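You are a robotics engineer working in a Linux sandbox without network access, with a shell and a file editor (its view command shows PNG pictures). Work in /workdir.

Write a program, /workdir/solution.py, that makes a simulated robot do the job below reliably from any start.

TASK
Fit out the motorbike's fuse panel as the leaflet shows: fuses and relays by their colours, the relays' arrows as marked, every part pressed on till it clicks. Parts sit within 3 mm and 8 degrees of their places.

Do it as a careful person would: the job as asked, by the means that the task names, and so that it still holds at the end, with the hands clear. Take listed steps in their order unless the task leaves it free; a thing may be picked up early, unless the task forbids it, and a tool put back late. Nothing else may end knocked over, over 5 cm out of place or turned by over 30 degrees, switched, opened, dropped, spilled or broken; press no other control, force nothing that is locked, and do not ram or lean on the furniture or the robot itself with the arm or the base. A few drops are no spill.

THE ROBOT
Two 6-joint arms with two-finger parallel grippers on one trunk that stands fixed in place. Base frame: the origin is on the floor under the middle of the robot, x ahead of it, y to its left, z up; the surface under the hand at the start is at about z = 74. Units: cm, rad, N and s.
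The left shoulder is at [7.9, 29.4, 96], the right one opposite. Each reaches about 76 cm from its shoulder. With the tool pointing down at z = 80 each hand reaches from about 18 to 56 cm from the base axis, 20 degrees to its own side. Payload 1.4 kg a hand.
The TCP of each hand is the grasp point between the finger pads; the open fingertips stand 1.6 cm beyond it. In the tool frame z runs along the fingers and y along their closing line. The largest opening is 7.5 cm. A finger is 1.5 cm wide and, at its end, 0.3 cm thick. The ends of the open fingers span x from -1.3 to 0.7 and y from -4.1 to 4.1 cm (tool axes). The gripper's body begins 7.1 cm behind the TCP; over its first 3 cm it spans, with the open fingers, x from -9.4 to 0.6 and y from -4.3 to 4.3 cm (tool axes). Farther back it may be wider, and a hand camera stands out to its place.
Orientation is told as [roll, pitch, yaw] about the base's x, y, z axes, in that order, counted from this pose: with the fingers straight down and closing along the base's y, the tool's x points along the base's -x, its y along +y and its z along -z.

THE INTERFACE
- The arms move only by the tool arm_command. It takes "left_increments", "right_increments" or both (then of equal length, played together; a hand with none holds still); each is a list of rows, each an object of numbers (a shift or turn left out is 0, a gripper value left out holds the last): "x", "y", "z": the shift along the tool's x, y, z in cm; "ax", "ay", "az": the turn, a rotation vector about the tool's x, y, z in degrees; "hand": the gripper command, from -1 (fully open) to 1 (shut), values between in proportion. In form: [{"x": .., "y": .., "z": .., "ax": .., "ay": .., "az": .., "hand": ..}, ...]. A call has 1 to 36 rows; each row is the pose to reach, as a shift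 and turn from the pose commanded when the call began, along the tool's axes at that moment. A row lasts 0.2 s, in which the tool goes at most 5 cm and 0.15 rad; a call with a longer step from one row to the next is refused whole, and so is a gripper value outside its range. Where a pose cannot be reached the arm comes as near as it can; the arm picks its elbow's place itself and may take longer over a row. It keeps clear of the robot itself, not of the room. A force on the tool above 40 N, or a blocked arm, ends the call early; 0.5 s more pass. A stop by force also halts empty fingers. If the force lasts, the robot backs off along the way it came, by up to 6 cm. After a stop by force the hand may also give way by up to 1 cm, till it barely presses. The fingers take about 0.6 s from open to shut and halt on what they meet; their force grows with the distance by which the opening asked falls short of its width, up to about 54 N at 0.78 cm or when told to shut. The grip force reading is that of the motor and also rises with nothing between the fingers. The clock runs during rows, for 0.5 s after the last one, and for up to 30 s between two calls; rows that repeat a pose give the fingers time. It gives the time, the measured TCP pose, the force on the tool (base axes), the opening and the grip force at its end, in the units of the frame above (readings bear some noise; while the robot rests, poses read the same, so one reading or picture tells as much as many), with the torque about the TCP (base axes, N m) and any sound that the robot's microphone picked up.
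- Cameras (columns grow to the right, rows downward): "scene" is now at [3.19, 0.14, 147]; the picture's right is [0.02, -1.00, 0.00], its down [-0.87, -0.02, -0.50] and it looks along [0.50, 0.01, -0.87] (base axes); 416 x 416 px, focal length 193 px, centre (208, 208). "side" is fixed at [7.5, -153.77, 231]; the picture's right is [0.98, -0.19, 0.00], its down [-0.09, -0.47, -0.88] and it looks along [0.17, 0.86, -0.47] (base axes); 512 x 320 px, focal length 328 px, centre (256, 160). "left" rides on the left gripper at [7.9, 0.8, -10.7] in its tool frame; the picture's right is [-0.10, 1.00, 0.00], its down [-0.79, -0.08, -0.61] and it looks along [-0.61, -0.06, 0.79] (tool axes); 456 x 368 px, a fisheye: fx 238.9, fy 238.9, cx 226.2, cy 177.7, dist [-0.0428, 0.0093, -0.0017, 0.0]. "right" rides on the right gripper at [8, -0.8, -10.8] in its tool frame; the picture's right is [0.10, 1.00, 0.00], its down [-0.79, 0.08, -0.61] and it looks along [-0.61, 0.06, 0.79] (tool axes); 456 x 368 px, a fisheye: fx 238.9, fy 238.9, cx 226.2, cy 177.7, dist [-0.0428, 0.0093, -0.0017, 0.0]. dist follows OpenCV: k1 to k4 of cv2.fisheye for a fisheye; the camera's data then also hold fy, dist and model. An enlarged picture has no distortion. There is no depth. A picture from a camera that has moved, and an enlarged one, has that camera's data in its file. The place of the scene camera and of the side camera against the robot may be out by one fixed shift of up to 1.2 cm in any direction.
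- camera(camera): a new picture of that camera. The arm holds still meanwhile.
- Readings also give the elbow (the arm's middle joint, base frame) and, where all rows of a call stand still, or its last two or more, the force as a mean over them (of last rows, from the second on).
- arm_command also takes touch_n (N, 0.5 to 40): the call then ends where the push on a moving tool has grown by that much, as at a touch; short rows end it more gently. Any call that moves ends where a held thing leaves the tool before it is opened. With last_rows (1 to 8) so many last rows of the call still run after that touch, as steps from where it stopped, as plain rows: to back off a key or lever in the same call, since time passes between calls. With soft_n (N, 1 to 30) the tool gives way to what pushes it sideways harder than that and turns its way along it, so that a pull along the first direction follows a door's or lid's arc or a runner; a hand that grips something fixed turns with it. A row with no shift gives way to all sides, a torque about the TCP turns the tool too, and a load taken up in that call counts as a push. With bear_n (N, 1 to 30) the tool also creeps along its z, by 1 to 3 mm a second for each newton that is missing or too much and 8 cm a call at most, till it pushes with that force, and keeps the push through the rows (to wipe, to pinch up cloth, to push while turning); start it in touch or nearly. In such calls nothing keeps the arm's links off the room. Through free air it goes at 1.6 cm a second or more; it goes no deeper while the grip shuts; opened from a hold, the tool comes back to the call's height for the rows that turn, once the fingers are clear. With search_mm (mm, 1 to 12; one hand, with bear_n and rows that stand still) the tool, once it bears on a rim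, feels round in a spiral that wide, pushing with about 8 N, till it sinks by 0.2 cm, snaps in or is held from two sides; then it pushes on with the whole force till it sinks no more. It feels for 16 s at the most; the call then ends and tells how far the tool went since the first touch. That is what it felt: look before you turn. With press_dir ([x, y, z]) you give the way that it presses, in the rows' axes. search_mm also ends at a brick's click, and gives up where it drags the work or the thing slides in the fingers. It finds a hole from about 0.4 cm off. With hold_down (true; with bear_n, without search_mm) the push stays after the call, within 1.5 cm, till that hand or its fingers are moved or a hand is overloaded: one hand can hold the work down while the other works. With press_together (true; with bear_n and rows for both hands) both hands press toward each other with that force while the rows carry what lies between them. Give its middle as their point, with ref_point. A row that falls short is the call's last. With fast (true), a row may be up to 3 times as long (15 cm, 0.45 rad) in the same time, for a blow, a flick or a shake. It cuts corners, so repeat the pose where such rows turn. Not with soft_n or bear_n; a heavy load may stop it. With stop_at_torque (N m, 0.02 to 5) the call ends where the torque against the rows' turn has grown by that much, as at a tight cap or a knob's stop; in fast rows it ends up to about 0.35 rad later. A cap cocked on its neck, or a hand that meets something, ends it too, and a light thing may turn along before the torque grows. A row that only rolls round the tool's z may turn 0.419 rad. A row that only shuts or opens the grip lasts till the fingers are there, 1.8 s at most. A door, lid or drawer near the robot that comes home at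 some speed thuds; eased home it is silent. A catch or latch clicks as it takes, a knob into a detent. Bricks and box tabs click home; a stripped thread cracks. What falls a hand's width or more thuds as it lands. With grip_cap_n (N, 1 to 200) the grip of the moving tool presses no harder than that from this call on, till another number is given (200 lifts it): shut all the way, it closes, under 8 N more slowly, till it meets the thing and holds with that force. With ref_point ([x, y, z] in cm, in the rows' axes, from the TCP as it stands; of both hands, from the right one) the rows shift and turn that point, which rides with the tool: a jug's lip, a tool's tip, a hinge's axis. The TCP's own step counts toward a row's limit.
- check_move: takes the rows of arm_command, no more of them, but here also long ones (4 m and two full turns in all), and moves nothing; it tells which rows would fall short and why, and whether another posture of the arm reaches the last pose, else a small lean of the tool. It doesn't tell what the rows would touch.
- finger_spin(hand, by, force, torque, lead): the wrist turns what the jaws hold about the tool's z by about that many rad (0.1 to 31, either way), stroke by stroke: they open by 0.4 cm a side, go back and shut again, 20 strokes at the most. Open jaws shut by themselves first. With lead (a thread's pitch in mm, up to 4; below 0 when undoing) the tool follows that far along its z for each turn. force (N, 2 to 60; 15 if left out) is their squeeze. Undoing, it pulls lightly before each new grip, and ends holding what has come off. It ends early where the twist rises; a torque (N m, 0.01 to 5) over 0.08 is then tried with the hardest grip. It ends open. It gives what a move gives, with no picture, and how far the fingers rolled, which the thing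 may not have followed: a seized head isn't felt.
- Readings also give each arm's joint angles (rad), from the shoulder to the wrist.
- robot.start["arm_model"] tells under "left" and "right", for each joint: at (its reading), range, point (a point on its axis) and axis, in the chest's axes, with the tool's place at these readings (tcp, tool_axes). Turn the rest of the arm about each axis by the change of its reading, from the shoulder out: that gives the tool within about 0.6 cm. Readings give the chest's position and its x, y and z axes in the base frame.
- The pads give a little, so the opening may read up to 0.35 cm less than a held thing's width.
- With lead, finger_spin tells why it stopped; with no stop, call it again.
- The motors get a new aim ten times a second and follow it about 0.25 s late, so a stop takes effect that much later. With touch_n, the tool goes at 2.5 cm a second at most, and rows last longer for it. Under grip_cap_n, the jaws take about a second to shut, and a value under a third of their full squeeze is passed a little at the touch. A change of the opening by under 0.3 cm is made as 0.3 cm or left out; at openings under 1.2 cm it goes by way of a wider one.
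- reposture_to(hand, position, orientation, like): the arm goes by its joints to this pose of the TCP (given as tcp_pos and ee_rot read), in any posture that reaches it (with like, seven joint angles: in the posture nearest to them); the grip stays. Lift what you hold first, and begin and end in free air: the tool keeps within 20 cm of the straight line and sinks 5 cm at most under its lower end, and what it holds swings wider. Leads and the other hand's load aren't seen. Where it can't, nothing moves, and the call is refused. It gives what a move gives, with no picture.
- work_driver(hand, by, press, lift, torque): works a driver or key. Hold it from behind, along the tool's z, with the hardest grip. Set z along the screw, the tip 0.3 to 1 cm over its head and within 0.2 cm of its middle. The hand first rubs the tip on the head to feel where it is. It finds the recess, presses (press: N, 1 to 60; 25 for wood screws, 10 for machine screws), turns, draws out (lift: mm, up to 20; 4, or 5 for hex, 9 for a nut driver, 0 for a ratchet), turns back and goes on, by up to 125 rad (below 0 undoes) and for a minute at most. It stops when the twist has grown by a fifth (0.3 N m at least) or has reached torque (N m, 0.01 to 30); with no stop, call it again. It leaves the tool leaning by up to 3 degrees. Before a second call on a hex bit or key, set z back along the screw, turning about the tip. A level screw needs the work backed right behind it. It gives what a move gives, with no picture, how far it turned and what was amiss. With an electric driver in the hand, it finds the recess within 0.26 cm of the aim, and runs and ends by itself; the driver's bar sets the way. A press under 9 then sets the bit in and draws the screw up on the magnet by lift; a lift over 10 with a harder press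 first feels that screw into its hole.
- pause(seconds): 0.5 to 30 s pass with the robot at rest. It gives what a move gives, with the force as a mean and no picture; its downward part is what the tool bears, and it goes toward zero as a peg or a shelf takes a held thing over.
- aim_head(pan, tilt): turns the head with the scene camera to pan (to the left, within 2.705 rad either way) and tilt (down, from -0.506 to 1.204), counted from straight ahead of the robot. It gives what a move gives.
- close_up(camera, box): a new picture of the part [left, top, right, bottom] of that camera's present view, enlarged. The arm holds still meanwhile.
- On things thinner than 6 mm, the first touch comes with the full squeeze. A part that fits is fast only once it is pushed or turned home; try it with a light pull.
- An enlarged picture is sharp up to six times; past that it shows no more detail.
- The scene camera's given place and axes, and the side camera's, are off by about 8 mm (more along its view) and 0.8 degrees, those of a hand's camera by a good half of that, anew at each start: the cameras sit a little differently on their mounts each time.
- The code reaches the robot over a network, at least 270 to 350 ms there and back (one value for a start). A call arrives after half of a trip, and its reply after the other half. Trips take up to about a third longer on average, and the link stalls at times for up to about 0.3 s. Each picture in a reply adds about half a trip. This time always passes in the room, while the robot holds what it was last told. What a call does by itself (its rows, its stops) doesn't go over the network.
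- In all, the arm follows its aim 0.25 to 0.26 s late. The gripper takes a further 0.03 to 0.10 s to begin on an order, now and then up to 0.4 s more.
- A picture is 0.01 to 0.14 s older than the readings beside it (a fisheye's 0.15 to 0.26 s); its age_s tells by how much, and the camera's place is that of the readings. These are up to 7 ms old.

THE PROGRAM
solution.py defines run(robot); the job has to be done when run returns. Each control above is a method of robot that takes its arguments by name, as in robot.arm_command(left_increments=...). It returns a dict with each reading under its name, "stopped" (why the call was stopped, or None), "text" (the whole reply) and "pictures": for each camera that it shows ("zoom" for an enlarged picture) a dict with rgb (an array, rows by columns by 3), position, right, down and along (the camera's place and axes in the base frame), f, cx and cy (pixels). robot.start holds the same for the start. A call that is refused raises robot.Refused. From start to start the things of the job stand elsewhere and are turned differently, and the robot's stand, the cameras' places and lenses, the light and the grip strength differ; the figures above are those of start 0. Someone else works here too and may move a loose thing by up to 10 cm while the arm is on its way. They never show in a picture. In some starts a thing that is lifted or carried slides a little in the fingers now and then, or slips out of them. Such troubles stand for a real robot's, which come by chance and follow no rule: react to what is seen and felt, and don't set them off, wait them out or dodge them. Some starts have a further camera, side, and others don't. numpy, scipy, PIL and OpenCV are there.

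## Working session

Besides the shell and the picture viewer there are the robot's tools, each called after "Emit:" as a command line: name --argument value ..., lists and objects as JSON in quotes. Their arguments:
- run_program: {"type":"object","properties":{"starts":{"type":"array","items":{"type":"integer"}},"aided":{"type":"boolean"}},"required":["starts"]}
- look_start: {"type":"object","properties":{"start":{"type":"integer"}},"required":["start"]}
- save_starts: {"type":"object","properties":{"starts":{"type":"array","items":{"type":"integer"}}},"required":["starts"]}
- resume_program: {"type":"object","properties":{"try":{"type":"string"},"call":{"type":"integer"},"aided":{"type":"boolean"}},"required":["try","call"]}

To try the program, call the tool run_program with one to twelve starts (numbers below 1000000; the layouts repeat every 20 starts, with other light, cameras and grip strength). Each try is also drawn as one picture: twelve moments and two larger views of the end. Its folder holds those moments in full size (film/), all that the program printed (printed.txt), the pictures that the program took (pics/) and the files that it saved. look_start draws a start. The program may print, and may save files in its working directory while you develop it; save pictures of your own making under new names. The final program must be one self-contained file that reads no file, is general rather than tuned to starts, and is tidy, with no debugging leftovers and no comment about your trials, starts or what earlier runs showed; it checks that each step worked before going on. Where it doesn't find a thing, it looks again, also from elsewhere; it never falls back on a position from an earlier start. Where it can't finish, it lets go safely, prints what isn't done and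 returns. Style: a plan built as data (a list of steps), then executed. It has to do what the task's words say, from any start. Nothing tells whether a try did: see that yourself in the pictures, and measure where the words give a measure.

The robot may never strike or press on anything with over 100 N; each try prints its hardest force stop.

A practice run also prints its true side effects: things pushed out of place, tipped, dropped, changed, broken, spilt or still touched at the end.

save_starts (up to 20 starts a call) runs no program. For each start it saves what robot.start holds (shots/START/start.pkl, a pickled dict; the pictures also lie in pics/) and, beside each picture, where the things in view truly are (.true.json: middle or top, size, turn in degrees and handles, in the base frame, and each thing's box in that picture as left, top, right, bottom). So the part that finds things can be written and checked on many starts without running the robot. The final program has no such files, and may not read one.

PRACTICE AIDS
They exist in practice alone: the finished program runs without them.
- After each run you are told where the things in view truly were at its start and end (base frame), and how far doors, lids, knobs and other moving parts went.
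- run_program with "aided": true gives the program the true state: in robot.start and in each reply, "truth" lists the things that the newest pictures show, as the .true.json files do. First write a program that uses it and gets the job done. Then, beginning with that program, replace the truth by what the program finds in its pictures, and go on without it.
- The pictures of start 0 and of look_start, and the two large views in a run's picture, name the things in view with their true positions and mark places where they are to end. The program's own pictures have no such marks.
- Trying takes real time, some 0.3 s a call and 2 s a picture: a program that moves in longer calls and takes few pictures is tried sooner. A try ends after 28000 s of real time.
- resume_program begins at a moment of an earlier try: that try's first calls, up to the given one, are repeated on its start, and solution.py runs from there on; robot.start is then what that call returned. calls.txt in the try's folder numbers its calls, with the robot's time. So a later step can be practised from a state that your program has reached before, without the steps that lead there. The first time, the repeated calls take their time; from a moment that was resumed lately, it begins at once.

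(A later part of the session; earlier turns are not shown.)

```bash
cd /workdir; cat src/i_plan.py
```

```text
# ---------------------------------------------------------------- choosing grasps and where the hands meet

def leaning(poses):
    """By how many degrees the fingers point away from straight down."""
    return np.degrees(np.arccos(-poses[..., 2, 2].clip(-1, 1)))


def by_width(widths, measure):
    """Apply measure(width, indices) to the grasps of each opening."""
    out = np.zeros(len(widths))
    for width in np.unique(widths):
        i = np.flatnonzero(widths == width)
        out[i] = measure(width, i)
    return out


def apart(hold, poses, widths, lenient=0.0):
    """The cost of a second hand's being at each of some grasps beside a hold, both opening a little.

    Hands that close along the same line need more room, since one could shut on the other's fingers.
    """
    _, G, width, _ = hold

    def gap(balls, T, other):
        return clearance(apply(T, balls[:, :3]), balls[:, 3], [(fingers_shape(other, PLAY), np.eye(4)), (WRIST, np.eye(4))], 0.7)

    def measure(other, i):
        T = inv(G) @ poses[i]
        out = gap(hand_balls(other, PLAY, 0.5), T, width)
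        free = out > 0
        out[free] = np.minimum(out[free], gap(hand_balls(width, PLAY, 0.5), inv(T[free]), other))
        return out

    poses, widths = np.array(poses), np.array(widths)
    wrists = apply(inv(G) @ poses, (-4.4, 0, -12))
    out, i = np.full(len(poses), -1.0), np.flatnonzero(norm(wrists - (-4.4, 0, -12), axis=1) > 8)
    out[i] = by_width(widths[i], lambda other, k: measure(other, i[k]))
    return 1.2 + 4 * shortfall(out + lenient - 0.25 * (poses[:, :3, 1] @ G[:3, 1]) ** 2, 0.12, 0.45)


class Planner(Surveyor):
    """Works out by which hands and grasps a part gets from where it is to its seat."""

    def stance(self, arm, poses, widths, things, away, least, floor):
        """The cost of the hand's being at each pose with its fingers nearly shut, and of its way out by away."""
        (q, margin), (back, margin2) = arm.reach(poses), arm.reach(away)
        cost = 1.5 * shortfall(np.minimum(margin, margin2), 0.05, 0.4)
        for angles, others, lo, hi in ((q, things[:1], floor, floor + 0.1), (q, things[1:], least, 1.0),
                                       ((2 * q + back) / 3, things[1:], least, 0), (back, things[1:], 0.4, 0)):
            i = np.flatnonzero(np.isfinite(cost))
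            gap = by_width(widths[i], lambda width, k: arm.room(angles[i[k]], others, hand_balls(width, 0, 0.5)))
            cost[i] += 1.5 * shortfall(gap, lo, max(hi, lo + 1e-3))
        return cost

    def picking(self, arm, part, grasps, widths, costs):
        """The cost of picking a part up by each of some grasps."""
        poses = part.pose @ grasps
        lean = leaning(poses)
        cost = np.where(lean < 55, (lean / (25 if part.thin else 35)) ** 2 + costs * (1 + part.thin), np.inf)
        i = np.flatnonzero(np.isfinite(cost))
        cost[i] += self.stance(arm, poses[i], widths[i], self.things(but=part), poses[i] @ part.before(grasps[i], 2.5),
                               0.2, -0.15 if part.thin else 0.3)
        return cost

    def awkward(self, part):
        """A hold that gets a part out of a tight place, with less room and the fingers askew if need be, or None."""
        g, things, options = part.grasps, self.things(but=part), []
        for arm in self.arms:
            ways = g.ways
            for size in (1, 1, 0.7, 0.5, 0.3, 0.15, 0):
                G, widths, cost = g.at(ways)
                poses = part.pose @ G
                (q, margin), (back, margin2) = arm.reach(poses), arm.reach(poses @ part.before(G, 2.5))
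                slack = 5 * np.minimum(margin, margin2) - 0.1
                cost = cost * (1 + part.thin) + (leaning(poses) / 40) ** 2 + np.where(leaning(poses) < 70, 0, np.inf)
                i = np.argsort(cost - 20 * np.minimum(slack, 0.2))[:700]
                opening = np.ceil(5 * part.opening(G[i]) - 0.4) / 5
                for angles, others, more in ((q, things[:1], 0.45 if part.thin else 0.2), (q, things[1:], 0),
                                             ((2 * q + back) / 3, things[1:], 0.05), (back, things[1:], -0.1)):
                    gap = by_width(opening, lambda width, k: arm.room(angles[i[k]], others, hand_balls(width, 0, 0.3)))
                    slack[i] = np.minimum(slack[i], gap + more - 9 * (opening > OPENING - 0.6))
                cost += 20 * np.clip(0.45 - slack, 0, 0.5) ** 2 - 20 * np.minimum(slack - 0.05, 0)
                i = i[np.argsort(cost[i])][:25]
                steps = self.rng.normal(size=(25, 24, 6)) * size * (0, 10, 0.1, 0.1, 7, 7) * (np.arange(24) > 0)[:, None]
                ways = (ways[i, None] + steps).reshape(-1, 6)
            k = i[0]
            log('awkward', arm.name, cost[k], slack[k], ways[0], leaning(poses[k]))  # dbg
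            options += [(cost[k], Hold(arm, G[k], widths[k], None))] if slack[k] > 0 and np.isfinite(cost[k]) else []
        return min(options, key=lambda option: option[0], default=(0, None))[1]

    def placing(self, arm, part, grasps, widths, least=0.3):
        """The cost of seating a part that is held by each of some grasps, and the best of its twins for that.

        A fuse that is pinched by its narrow sides tips over when it is pressed.
        """
        lean = leaning(grasps)
        i = np.flatnonzero(lean < 50)
        costs = np.full((len(part.twins), len(grasps)), np.inf)
        for cost, twin in zip(costs, part.twins):
            poses = part.seat @ twin @ grasps[i]
            cost[i] = (lean[i] / 25) ** 2 + self.stance(arm, poses, widths[i], self.things(but=part),
                                                        shift((part.entry + 4) * EZ) @ poses, least, 0) / 2
        return costs.min(0) + 6 * part.thin * grasps[:, 0, 1] ** 2, part.twins[costs.argmin(0)]

    def placing_as_held(self, part):
        arm, G, width, _ = part.hold
        costs, twins = self.placing(arm, part, G[None], np.array([width]), 0.05)
        return costs[0], twins[0]

    def resting(self, part):
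        """A pose of the tool that lays a held part on a free stretch of the table, from where it can be fitted."""
        arm, count = part.hand, 6000
        places = self.rng.uniform((-20, -20, 0), (12, 30, 0), (count, 3))
        rests = self.rng.choice(part.rests, count) @ self.rng.choice(part.twins, count)
        poses = shift(places) @ turn(EZ, self.rng.uniform(0, 360, count)) @ rests @ shift(-part.shape.middle)
        corners, poses = apply(poses, part.corners), poses @ inv(part.belief.T)
        balls = hand_balls(arm.width + 2 * PLAY, 0, 0.5)
        lowest, hand = corners[..., 2].min(1), (apply(poses, balls[:, :3])[..., 2] - balls[:, 3]).min(1) - 0.1
        lift = shift(-np.minimum(lowest, hand)[:, None] * EZ)
        poses, corners, drop = lift @ poses, apply(lift, corners), np.maximum(lowest - hand, 0)
        cost = (shortfall(1.5 - drop, 0, 1.5) + drop + (np.abs(rests[:, 2, 2]) > 0.5) + poses[:, 2, 2]
                + 2 * shortfall(clearance(corners, np.zeros(corners.shape[1]), self.things()[1:], 4), 1, 4)
                + norm(places - (-10, 0, 0), axis=1) / 15 + shortfall(arm.reach(poses)[1], 0.05, 0.3))
        i = np.argsort(cost)[:300]
        cost[i] += self.stance(arm, poses[i], np.full(len(i), arm.width), self.things(), shift(4 * EZ) @ poses[i], 0.5, -0.1)
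        options, held = [], part.belief
        for k in [k for k in i[np.argsort(cost[i])] if np.isfinite(cost[k])][:40:4]:
            part.hand, part.belief = None, held.moved(left=poses[k])
            options.append((cost[k] + min(self.chain(part)[0], 20), k))
            part.hand, part.belief = arm, held
            if options[-1][0] < cost[k] + 6:
                break
        if not options:
            raise Trouble(f'there is no room to lay the {part.name} down')
        log('resting', part.name, np.array(options).T[0], (poses[min(options)[1]] @ held.T)[:3, 2:].T.ravel(), drop[min(options)[1]])  # dbg
        return poses[min(options)[1]]

    def meeting(self, part, hold, following):
        """A pose for a part, low over the table, at which one hand can leave its hold and the other come to its own."""
        rng = np.random.default_rng(part.handlings)
        poses = pose(Rotation.random(5000, rng).as_matrix(), rng.uniform((-18, -14, 10), (-2, 14, 26), (5000, 3)))
        things, giver, taker = self.things(but=part), hold.arm, following.arm
        stops = [(h.arm, h.grasp @ shift(-back * EZ)) for back in (0, 6) for h in (hold, following)]
        for size in (0.25, 0.12, 0):
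            angles, margins = zip(*(arm.reach(poses @ T) for arm, T in stops))
            a, b = angles[:2]
            cost = (shortfall(np.array(margins), 0.06, 0.5).sum(0) + poses[:, 2, 3] / 15
                    + norm(poses[:, :2, 3] - (-11, 2), axis=1) / 25 + 0.1 * np.abs(a - giver.q).max(1))
            i = np.argsort(cost)[:min(60, np.isfinite(cost).sum())]
            for (arm, _), q in zip(stops, angles):
                cost[i] += shortfall(arm.room(q[i], things, hand_balls(3.5)), 2.0, 3.0)
            i = [k for k in i[np.argsort(cost[i])][:12] if np.isfinite(cost[k])
                 and taker.room(b[k], giver.things(a[k])[2:], hand_balls(3.5)) > 1.5
                 and giver.room(a[k], taker.things(b[k])[2:], hand_balls(3.5)) > 1.5]
            if not i:
                return None
            steps = rng.normal(size=(len(i), 60, 6)) * size * (10, 10, 10, 1, 1, 1) * (np.arange(60) > 0)[:, None]
            best, poses = poses[i[0]], (poses[i, None] @ twist(steps)).reshape(-1, 4, 4)
        return best

    def chains(self, part, breadth):
        """Lists of holds that lead to the seat, each with its cost, the cheapest first."""
        g = part.grasps
        last = {arm: self.placing(arm, part, g.poses, g.widths)[0] + 2 * g.costs for arm in self.arms}
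        if part.hand:
            starts, options = [(0.0, part.hold)], [(self.placing_as_held(part)[0], [part.hold])]
        else:
            starts, options = [], []
            for arm in self.arms:
                cost = self.picking(arm, part, g.poses, g.widths, g.costs)
                k = np.argmin(cost + last[arm])
                options.append((cost[k] + last[arm][k], [g.by(arm, k)]))
                starts += [(cost[k], g.by(arm, k)) for k in g.best(cost, 45 * breadth)]
        for arm in self.arms:
            takers = g.best(last[arm], 150 * breadth if part.hand else 40 * breadth)
            options += [(cost + total, [hold, g.by(arm, k)]) for cost, hold in starts if hold.arm is not arm
                        for total, k in self.passes(g, hold, takers, last[arm])]
        if min(cost for cost, _ in options) > 5:
            options += self.detours(g, starts, last, breadth)
        return sorted((option for option in options if np.isfinite(option[0])), key=lambda option: option[0])

    @staticmethod
    def passes(g, hold, takers, ahead):
        """The two best of some grasps to take a part over from a hold, each with its cost and that which lies ahead."""
        cost = ahead[takers] + apart(hold, g.poses[takers], g.widths[takers])
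        return [(cost[k], takers[k]) for k in np.argsort(cost)[:2] if np.isfinite(cost[k])]

    def detours(self, g, starts, last, breadth):
        """Chains in which the other hand holds the part for a while and gives it back."""
        options, middles = [], np.flatnonzero(g.ways[:, 1] % (90 if breadth == 1 else 45) == 0)
        for arm in self.arms:
            sources = [start for start in starts if start[1].arm is arm][:25 * breadth]
            ahead, then = np.full(len(g.poses), np.inf), np.zeros(len(g.poses), int)
            for k in g.best(last[arm], 16 * breadth) if sources else []:
                cost = last[arm][k] + apart(g.by(arm, k), g.poses[middles], g.widths[middles]) + g.costs[middles]
                better = cost < ahead[middles]
                ahead[middles[better]], then[middles[better]] = cost[better], k
            takers = g.best(ahead, 80 * breadth)
            options += [(cost + total, [hold, g.by(self.other(arm), k), g.by(arm, then[k])])
                        for cost, hold in sources for total, k in self.passes(g, hold, takers, ahead)]
        return options

    def polish(self, part, cost, holds):
        """Shift each hold of a chain a little to where it costs the least."""
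        holds = list(holds)
        for size, j in itertools.product((1, 0.7, 0.4), [j for j, hold in enumerate(holds) if hold.way is not None]):
            arm, steps = holds[j].arm, self.rng.normal(size=(50, 6)) * size * (np.arange(50) > 0)[:, None]
            ways = holds[j].way + steps * (0, 8, 0.1, 0.1, 0, 0)
            ways[:, 2] = ways[:, 2].clip(0.3, 0.95)
            G, widths, own = part.grasps.at(ways)
            costs = sum(apart(other, G, widths) for other in holds[max(j - 1, 0):j] + holds[j + 1:j + 2])
            costs = costs + (self.picking(arm, part, G, widths, own) if j == 0 else own if j < len(holds) - 1 else 0)
            if j == len(holds) - 1:
                costs = costs + self.placing(arm, part, G, widths)[0] + 2 * own
            k = costs.argmin()
            if np.isfinite(costs[0]):
                cost, holds[j] = cost + costs[k] - costs[0], Hold(arm, G[k], widths[k], ways[k])
        return cost, holds

    def chain(self, part, breadth=1):
        """The cost and the list of the best holds that lead to the seat and for which the hands can meet."""
        def possible(option):
            return all(self.meeting(part, *pair) is not None for pair in zip(option[1], option[1][1:]))

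        found = list(itertools.islice(filter(possible, self.chains(part, breadth)[:14 * breadth]), 3))
        found = sorted(found + [self.polish(part, *option) for option in found], key=lambda option: option[0])
        cost, holds = next(filter(possible, found), (np.inf, []))
        log('chain', part.name, cost, [(h[0].name, (np.round(h[1][:3, 2], 1) + 0).tolist(), (np.round(h[1][:3, 1], 1) + 0).tolist(), np.round(apply(h[1], (0.11, 0, TIP)), 1).tolist()) for h in holds], [round(float(apart(a, [b.grasp], [b.width])[0]), 1) for a, b in zip(holds, holds[1:])])  # dbg
        return cost, holds

    def holds(self, part):
        """The holds by which to go on with a part; a lone first one if it has to be got into the open.

        There are none if a held part had better be laid down, or a lying one cannot be grasped.
        """
        if part.hand and self.placing_as_held(part)[0] < 4 and part.handlings < 7:
            return [part.hold]
        cost, holds = self.chain(part)
        if cost > 8:
            cost, holds = min((cost, holds), self.chain(part, 3), key=lambda chain: chain[0])
        if part.hand:
            return [] if part.handlings > 4 or cost > 8 + 2 * part.layings else holds
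        return holds or [hold for hold in [self.awkward(part)] if hold]
```

```bash
cd /workdir; cat src/j_skills.py src/k_run.py
```

```text
# ---------------------------------------------------------------- picking, passing on and pressing home

GIVE = 0.02  # cm by which an arm bends under each newton without its readings showing it
HARDEST = 36
TRIES = 8
TRIES = 5  # dbg


class Fitter(Planner):
    """Does the work, and checks each step by eye, ear or feel."""

    pops = 0

    @staticmethod
    def track(view, part, hand, radius, least):
        """Fit a held part in a view, given a belief about the hand's pose, and correct how it is held.

        The part may have slid between the pads. Gives its pose, or None if it scores less than the least.
        """
        placed, pads = hand.moved(right=part.belief.T), inv(part.belief.T) @ shift(0.5 * EZ)

        def trial(cm, degrees, start=None):
            doubt = part.belief.cov + spread((cm, cm / 15, cm), (0.4, degrees, 0.4), pads)
            return *placed.moved(more=doubt).after(view, part.shape, radius, start=start), doubt

        belief, fit, doubt = trial(0.1, 2)
        if fit.score < 0.5:
            turned = placed.T @ pads @ turn(EY, np.arange(-60, 61, 5)) @ inv(pads)
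            trials = [trial(0.5, 20, T) for _, T in candidates(view, part.shape, turned, 1.0, 6, 80)]
            best = max(trials, key=lambda other: other[1].evidence)
            log('  slid?', fit.score, best[1].score, int(fit.length), int(best[1].length))  # dbg
            if best[1].score > fit.score + 0.06:
                belief, fit, doubt = best
        log('track', part.name, fit.score, int(fit.length), deg(inv(placed.T) @ belief.T)); show('track', view, (part.shape, fit.T))  # dbg
        if fit.score < least:
            return None
        share = doubt @ inv(doubt + placed.cov)
        part.belief = Belief(part.belief.T @ twist(share @ untwist(inv(placed.T) @ belief.T)),
                             doubt - share @ (doubt + placed.cov - belief.cov) @ share.T)
        return belief.T

    def inspect(self, part):
        """Measure with a hand's own camera how it holds a part."""
        arm = part.hand
        if not part.gripped:
            raise Trouble(f'the {part.name} has slipped out')
        view = arm.view(part.middle, part.shape.span + 1.0).seen_from(arm.pose)
        if self.track(view, part, Belief(np.eye(4), np.zeros((6, 6))), 0.4, 0.2) is None:
            raise Trouble(f'the {part.name} is not made out in the {arm.name} hand')
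        if part.round:
            spun = [part.belief.moved(right=T, more=spread(0.02, (0.2, 0.2, 8))).after(view, part.shape, 0.1)
                    for T in turn(EZ, np.arange(0, 161, 20))]
            belief, fit = max(spun, key=lambda trial: trial[1].score)
            log('  spun?', spun[0][1].score, fit.score, deg(inv(part.belief.T) @ belief.T)[5])  # dbg
            part.belief = belief if fit.score > spun[0][1].score + 0.025 else part.belief
        part.read_arrow(view)

    @staticmethod
    def close_on(arm, part, width):
        """Shut the fingers on a part and check that they have met it."""
        arm.grip(0)
        log('shut', arm.name, arm.width, width, np.array(arm.reading('contact_force')))  # dbg
        if not (0.5 * width if part.thin else width - 0.4) < arm.width < width + 0.25:
            raise Trouble(f'the {arm.name} hand missed the {part.name}')

    @staticmethod
    def take(arm, part, T):
        """Note that an arm now holds a part that was at the pose T, square between its fingers."""
        held, middle = inv(arm.pose) @ T, part.shape.middle.copy()
        across = np.eye(3)[np.abs(held[1, :3]).argmax()] * np.sign(held[1, :3])
        if across[2]:
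            middle[2] = part.shape.high[2] - arm.width / 2 - 0.04
        elif part.round:
            across = unit(held[1, :3] * (1, 1, 0))
        square = pose(Rotation.align_vectors([EY], [held[:3, :3] @ across])[0].as_matrix())
        middle = apply(held, middle)
        held = shift(middle * (1, 0, 1)) @ square @ shift(-middle) @ held
        part.belief = Belief(held, spread((0.12, 0.03, 0.12), (1.0, 3, 1.0), inv(held) @ shift(0.5 * EZ)))
        if part.hand:
            part.hand.held = None
        part.hand, part.width, part.clicked, arm.held = arm, arm.width, False, part

    @staticmethod
    def release(part):
        arm = part.hand
        part.belief = Belief(part.seat if part.seated else part.pose, spread(0.3, 3))
        part.hand, part.handlings, arm.held = None, 0, None
        arm.ease()
        arm.withdraw(shift(5 * EZ) @ arm.pose)

    def pick(self, part, hold):
        """Pick a part up from where it lies."""
        arm, G, width, _ = hold
        self.park(self.other(arm))
        start, opening = part.pose, part.opening(G)
        room = arm.room(arm.reach(start @ G)[0], self.things(but=part)[1:], hand_balls(opening))
        arm.grip(max(opening + 2 * np.clip(room / 2, 0.15, 0.7), 1.3))
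        self.go(arm, start @ G @ part.before(G, 2.5))
        for gap, radius, within in ((2.5, 0.7, 0.3), (0.6, 0.3, 0.08)):
            arm.settle(self.aim(part, start, G) @ part.before(G, gap), within)
            self.look(arm, part, radius)
        T = self.aim(part, start, G)
        arm.settle(T @ part.before(G, 0.3))
        if apply(T, TIP * EZ)[2] < 0.25:
            T = shift(-0.1 * EZ) @ T
        arm.slide(T, 0.7)
        arm.settle(T, 0.06, tries=2)
        log('settled', deg(inv(T) @ arm.pose), np.array(arm.reading('contact_force')))  # dbg
        self.close_on(arm, part, width)
        self.take(arm, part, part.pose)
        part.handlings = 0
        arm.withdraw(shift(4 * EZ) @ arm.pose)
        self.inspect(part)

    @staticmethod
    def aim(part, planned, G):
        """The tool's pose for a grasp that was planned when the part was believed at another pose."""
        turns = turn(EZ, np.arange(4) * 90) if part.arrow is not None else np.eye(4)[None]
        poses = part.pose @ turns
        return poses[np.argmin(degrees_between(planned, poses))] @ G

    def pass_on(self, part, hold):
        """Hand a part to the other hand, which takes it by the given hold."""
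        taker, H, width, _ = hold
        giver, place = part.hand, self.meeting(part, part.hold, hold)
        self.park(taker)
        self.go(giver, place @ part.hold.grasp)
        self.inspect(part)
        taker.grip(max(width + 2 * PLAY, 1.3))
        self.go(taker, self.aim(part, place, H) @ part.before(H, 3.5))
        other = Belief(giver.pose, spread(0.4, 1.2))
        for gap, radius in ((1.8, 0.8), (0.5, 0.3), (0.3, 0.2)):
            other = self.sight_hands(part, taker, other, radius)
            G = inv(part.pose) @ self.aim(part, place, H)
            if not np.isfinite(apart(part.hold, [G], [width], 0.03)):
                raise Trouble(f'the {part.name} has slid in the {giver.name} hand')
            T = other.T @ part.belief.T @ G
            taker.settle(T @ part.before(H, gap), 0.25 * gap)
        taker.slide(T, 0.5)
        taker.settle(T, 0.06, tries=2)
        log('settled', deg(inv(T) @ taker.pose), np.array(taker.reading('contact_force')))  # dbg
        before = giver.pose
        self.close_on(taker, part, width)
        self.take(taker, part, other.T @ inv(before) @ part.pose)
        part.handlings += 1
        giver.ease()
        giver.withdraw(giver.pose @ shift(-6 * EZ))
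        self.inspect(part)
        self.park(giver)

    def sight_hands(self, part, taker, other, radius):
        """Refine, by the cameras of both hands, the belief of where the giving one is for the taking one."""
        giver, fingers = part.hand, fingers_shape(taker.width)
        tips = other.moved(more=spread(0.03, 0.1)).inverse().moved(right=taker.pose)
        view = giver.view(apply(giver.pose @ tips.T, (-0.7, 0, -0.5)), 3.5 + radius, [(part.shape, part.pose)])
        view = view.seen_from(giver.pose)
        after, fit = tips.after(view, fingers, radius)
        log('tips', fit.score, int(fit.length), deg(inv(tips.T) @ after.T)); show('tips', view, (fingers, fit.T))  # dbg
        found = fit.score > 0.45 and fit.length > 200
        other = (after if found else tips).moved(right=inv(taker.pose)).inverse()
        view = taker.view(apply(other.T @ part.belief.T, part.shape.middle), part.shape.span + radius + 0.6,
                          [(fingers_shape(giver.width), other.T)])
        seen = self.track(view, part, other, radius, 0.35 if found else 0.25)
        if seen is None and not found:
            raise Trouble(f'the hands do not see each other to pass the {part.name}')
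        return other if seen is None else Belief(seen @ inv(part.belief.T), other.cov)

    def lay_down(self, part):
        """Put a held part on a free stretch of the table."""
        arm, T = part.hand, self.resting(part)
        self.park(self.other(arm))
        self.go(arm, shift(4 * EZ) @ T)
        arm.slide(T, 0.7)
        part.layings += 1
        self.release(part)

    def socket(self, arm, part):
        """A view of a part's socket, told against the panel that it shows, and where the panel seems to the arm."""
        X = part.seat[:3, 3]
        seated = [(p.shape, p.pose) for p in self.parts.values() if p.seated and p is not part]
        view = arm.view(X, 4.5 + part.shape.span, seated + self.other(arm).things() + [(part.shape, part.pose)])
        fit = best_fit(view, PANEL, np.eye(4), spread(0.3, 1, shift(X)), 0.5, spacing=9)
        log('socket', arm.name, fit.score, int(fit.length), apply(fit.T, X) - X, deg(fit.T)[3:]); show('socket', view, (PANEL, fit.T))  # dbg
        if fit.score < 0.35:
            raise Trouble(f'the {arm.name} camera does not make out the socket')
        view = view.seen_from(fit.T)
        return view.but(screens=view.screens[:2] + seated + [(PANEL, np.eye(4))]), fit.T

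    def gauge(self, part, helper):
        """Where a held part is against the panel, and whether a helping hand's camera has seen that from the side."""
        arm, seen = part.hand, None
        view, panel = self.socket(arm, part)
        self.track(view.seen_from(inv(panel) @ arm.pose), part, Belief(np.eye(4), np.zeros((6, 6))), 0.3, 0.4)
        tool = Belief(inv(panel) @ arm.pose, spread((0.07, 0.03, 0.1), 0.4))
        if helper:
            with contextlib.suppress(Trouble):
                view = self.socket(helper, part)[0]
                view.screens.append((fingers_shape(arm.width), tool.T))
                seen = self.track(view, part, tool, 0.3 + 0.15 * part.shape.span, 0.42)
        log('gauge', (tool.T @ part.belief.T if seen is None else seen)[:3, 3] - part.seat[:3, 3], seen is not None)  # dbg
        return (tool.T @ part.belief.T, False) if seen is None else (seen, True)

    def watch(self, part, swing):
        """Bring the free hand to where it sees a held part from so many degrees off the closing line, if it can."""
        arm = part.hand
        across = np.outer((1, -1), apply(turn(EZ, swing), unit(arm.pose[:3, 1] * (1, 1, 0)))) + 0.55 * EZ
        with contextlib.suppress(Trouble):
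            return self.stand(part.seat[:3, 3] + part.entry * EZ, [self.other(arm)], across, (22, 28, 35), part, arm)

    def line_up(self, part, seat):
        """Bring a held part to just over its socket, and give the tool's pose at which it will be home."""
        arm, swings, sightings = part.hand, [-35, 35], 0
        helper = self.watch(part, 0)
        for rounds in range(1, 6):
            T, seen = self.gauge(part, helper)
            if not np.isfinite(self.placing_as_held(part)[0]):
                raise Trouble(f'the {part.name} has slid in the {arm.name} hand')
            home, off = seat @ inv(T) @ arm.pose, norm((T - seat)[:2, 3])
            sightings += seen
            last = rounds == 5 or rounds > 1 and off < 0.25 and (sightings > 1 or not seen and not swings)
            arm.settle(shift((part.entry + (0.2 if last else 0.4)) * EZ) @ home, 0.07 if last else 0.1, part.belief.T[:3, 3])
            if last:
                return home
            if not seen and swings:
                helper = self.watch(part, swings.pop()) or helper

    def press(self, arm, home, rim):
        """Push the tool down toward a pose till there is a click, giving way to the side once in touch, and ease off.

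        The push also ends at the hardest force, or at a lesser one while the tool is still higher than the rim.
        Tells whether there was a click.
        """
        lag, clicks = inv(arm.read) @ arm.command, self.link.clicks
        for _ in range(30):
            T, force = arm.pose, arm.force
            left = T[2, 3] - home[2, 3] + GIVE * max(force[2], 0)
            log('  press', deg(T @ inv(home))[3:], (T - home)[:3, 3], left, force, arm.width)  # dbg
            if self.link.clicks > clicks or force[2] > (13 if left > rim else HARDEST) or left < -1.8:
                break
            aside = 0.6 * (home - T)[:2, 3] if force[2] < 5 else 0.04 * force[:2]
            down = 0.45 if 5 < force[2] < 28 and left < rim else 0.22
            try:
                arm.slide(pose(rot(0.5 * untwist(home @ inv(T))[3:]) @ T[:3, :3], T[:3, 3] + (*aside, -down)))
            except Trouble:
                break
        for _ in range(2):
            arm.step(inv(arm.command) @ shift(GIVE * max(arm.force[2], 0) * EZ) @ arm.read @ lag, 0.5)
        log('  eased', deg(inv(home) @ arm.pose), arm.force, 'snap' * (self.link.clicks > clicks))  # dbg
        return self.link.clicks > clicks

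    def insert(self, part):
        """Bring a held part over its socket and press it in."""
        arm, seat = part.hand, part.seat @ self.placing_as_held(part)[1]
        self.park(self.other(arm))
        self.go(arm, shift((part.entry + 4) * EZ) @ seat @ part.hold.grasp)
        arm.slide(shift((part.entry + 1.6) * EZ) @ seat @ part.hold.grasp)
        before = part.belief.T
        self.inspect(part)
        if degrees_between(before, part.belief.T) > 10 or not part.arrow_known:
            raise Trouble(f'the {part.name} is not held as it should be')
        home = self.line_up(part, seat)
        self.park(self.other(arm))
        checkpoint(self, 'hover ' + part.name)  # dbg
        part.seated = part.clicked = self.press(arm, home, part.entry + 0.2)
        part.presses += 1
        if not part.clicked and part.presses % 2 and (part.thin or arm.pose[2, 3] - home[2, 3] > part.entry - 0.5):
            arm.withdraw(shift(2.0 * EZ) @ arm.pose)
            raise Trouble(f'the {part.name} did not find its socket')
        self.release(part)
        self.check(arm, part)

    def check(self, arm, part, highest=np.inf):
        """See whether a part stands in its socket. It is seated if it has also clicked and is not too high."""
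        arm.grip(6)
        view, doubt = self.socket(arm, part)[0], spread((0.08, 0.08, 0.6), 3)
        fit = max((Fit(view, part.shape, part.seat, doubt, 7, shift(z * EZ) @ part.seat, 4)
                   for z in np.arange(0, part.entry + 0.3, 0.2)), key=lambda fit: fit.score)
        off = untwist(inv(part.seat) @ fit.T)
        log('check', part.name, fit.score, int(fit.length), deg(inv(part.seat) @ fit.T), part.clicked); show('check', view, (part.shape, fit.T))  # dbg
        there = fit.length < 60 or fit.score > 0.25 and norm(off[:2]) < 0.35 and norm(off[3:]) < 0.2
        part.seated = part.clicked and there and off[2] < highest
        part.entered = there and not part.seated
        part.belief = Belief(part.seat if part.seated else fit.T, spread(0.1, 1))

    def press_home(self, part):
        """Press on a part that stands in its socket, with shut fingertips."""
        turns = aimed(*(self.rng.uniform(lo, hi, 400) for lo, hi in ((-180, 180), (0, 30), (-180, 180))))
        poses = part.seat @ shift(part.shape.high[2] * EZ) @ turns @ shift(-np.array([FINGER[0, 1:3].mean(), 0, TIP]))
        costs = np.array([self.stance(arm, poses, np.zeros(len(poses)), self.things(but=part), shift(4 * EZ) @ poses, 0.2, 0)
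                          + 15 * (1 + poses[:, 2, 2]) + 2 * np.abs(poses[:, 1, 1]) for arm in self.arms])
        a, k = np.unravel_index(costs.argmin(), costs.shape)
        arm, part.entered = self.arms[a], False
        self.park(self.other(arm))
        arm.grip(0)
        self.go(arm, shift((part.entry + 3) * EZ) @ poses[k])
        home = self.socket(arm, part)[1] @ poses[k]
        arm.settle(shift((part.entry + 0.4) * EZ) @ home, 0.05, TIP * EZ)
        part.seated = part.clicked = self.press(arm, home, part.entry + 1) or part.clicked
        arm.withdraw(shift(5 * EZ) @ arm.pose)
        self.check(arm, part)
        part.entered = False

    def advance(self, part):
        """Take a part one step nearer to its seat."""
        if part.entered:
            return self.press_home(part)
        if not part.hand:
            self.locate(part)
            self.examine(part)
        holds = self.holds(part)
        if not holds and part.hand:
            self.lay_down(part)
        elif not holds:
            raise Trouble(f'the {part.name} cannot be grasped as it lies')
        elif not part.hand:
            self.pick(part, holds[0])
        elif len(holds) > 1:
            self.pass_on(part, holds[1])
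        else:
            self.insert(part)

    def recover(self):
        """After a trouble, note what has been dropped, get the hands out of tight places and look at what they hold."""
        for arm in sorted(self.arms, key=lambda arm: arm.held is not None):
            if arm.held and not arm.held.gripped:
                arm.held.hand = arm.held.belief = arm.held = None
            if arm.room(arm.q, self.things(arm)) < 2:
                if not arm.held:
                    arm.ease()
                arm.slide(shift(3 * EZ) @ arm.pose if arm.held else arm.pose @ shift(-5 * EZ), 0.8)
            if arm.held:
                with contextlib.suppress(Trouble):
                    self.inspect(arm.held)

    def fit(self, name):
        """Get a part into its seat, trying again after troubles, and then put back whatever has popped out."""
        part, trouble, troubles = self.parts[name], None, 0
        for _ in range(40):
            try:
                if trouble:
                    self.recover()
                trouble = None
                if part.seated:
                    break
                self.advance(part)
            except Trouble as error:
                log('TROUBLE', error)  # dbg
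                trouble, troubles, part.handlings = error, troubles + 1, part.handlings + 1
                if troubles > TRIES:
                    raise
        else:
            raise Trouble(f'the {name} does not click')
        log('SEATED', name); checkpoint(self, name)  # dbg
        if self.link.heard.count('pop') > self.pops:
            self.review()

    def review(self):
        """Look at every seated part, and fit those again that have come loose."""
        self.pops = self.link.heard.count('pop')
        fitted = [part for part in self.parts.values() if part.seated]
        for part in fitted:
            with contextlib.suppress(Trouble):
                self.check(self.stand(part.middle, self.arms, EZ - 0.8 * EX, but=part), part, 0.3)
        for part in fitted:
            if not part.seated:
                self.fit(part.name)

    def ready(self, side):
        self.calibrate(self.arms[side == 'right'])

    def let_go(self):
        """Lay down what is still held and take the hands away."""
        self.recover()
        for arm in self.arms:
            if arm.held:
                self.lay_down(arm.held)
        self.park(*self.arms)


# ---------------------------------------------------------------- the job

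# The steps in the leaflet's order: what is done, and the skill that does it with its arguments.
PLAN = [('find the panel', Fitter.find_panel, ()),
        ('find the loose things', Fitter.survey, ()),
        ('calibrate the left arm', Fitter.ready, ('left',)),
        ('calibrate the right arm', Fitter.ready, ('right',))]
PLAN += [(f'fit the {name}', Fitter.fit, (name,))
         for name in ('blue relay', 'white relay', 'flasher can', 'ignition unit',
                      'yellow fuse', 'green fuse', 'red fuse', 'blue fuse', 'lid')]


def run(robot):
    fitter, steps = Fitter(robot), list(PLAN)
    return dev_run(fitter, steps)  # dbg
    try:
        while steps:
            _, skill, arguments = steps[0]
            skill(fitter, *arguments)
            steps.pop(0)
    except Trouble as trouble:
        print(f'Stopped because {trouble}. Not done: {", ".join(step[0] for step in steps)}.')
    try:
        fitter.let_go()
    except Trouble as trouble:
        print(f'The hands are not clear because {trouble}.')
```

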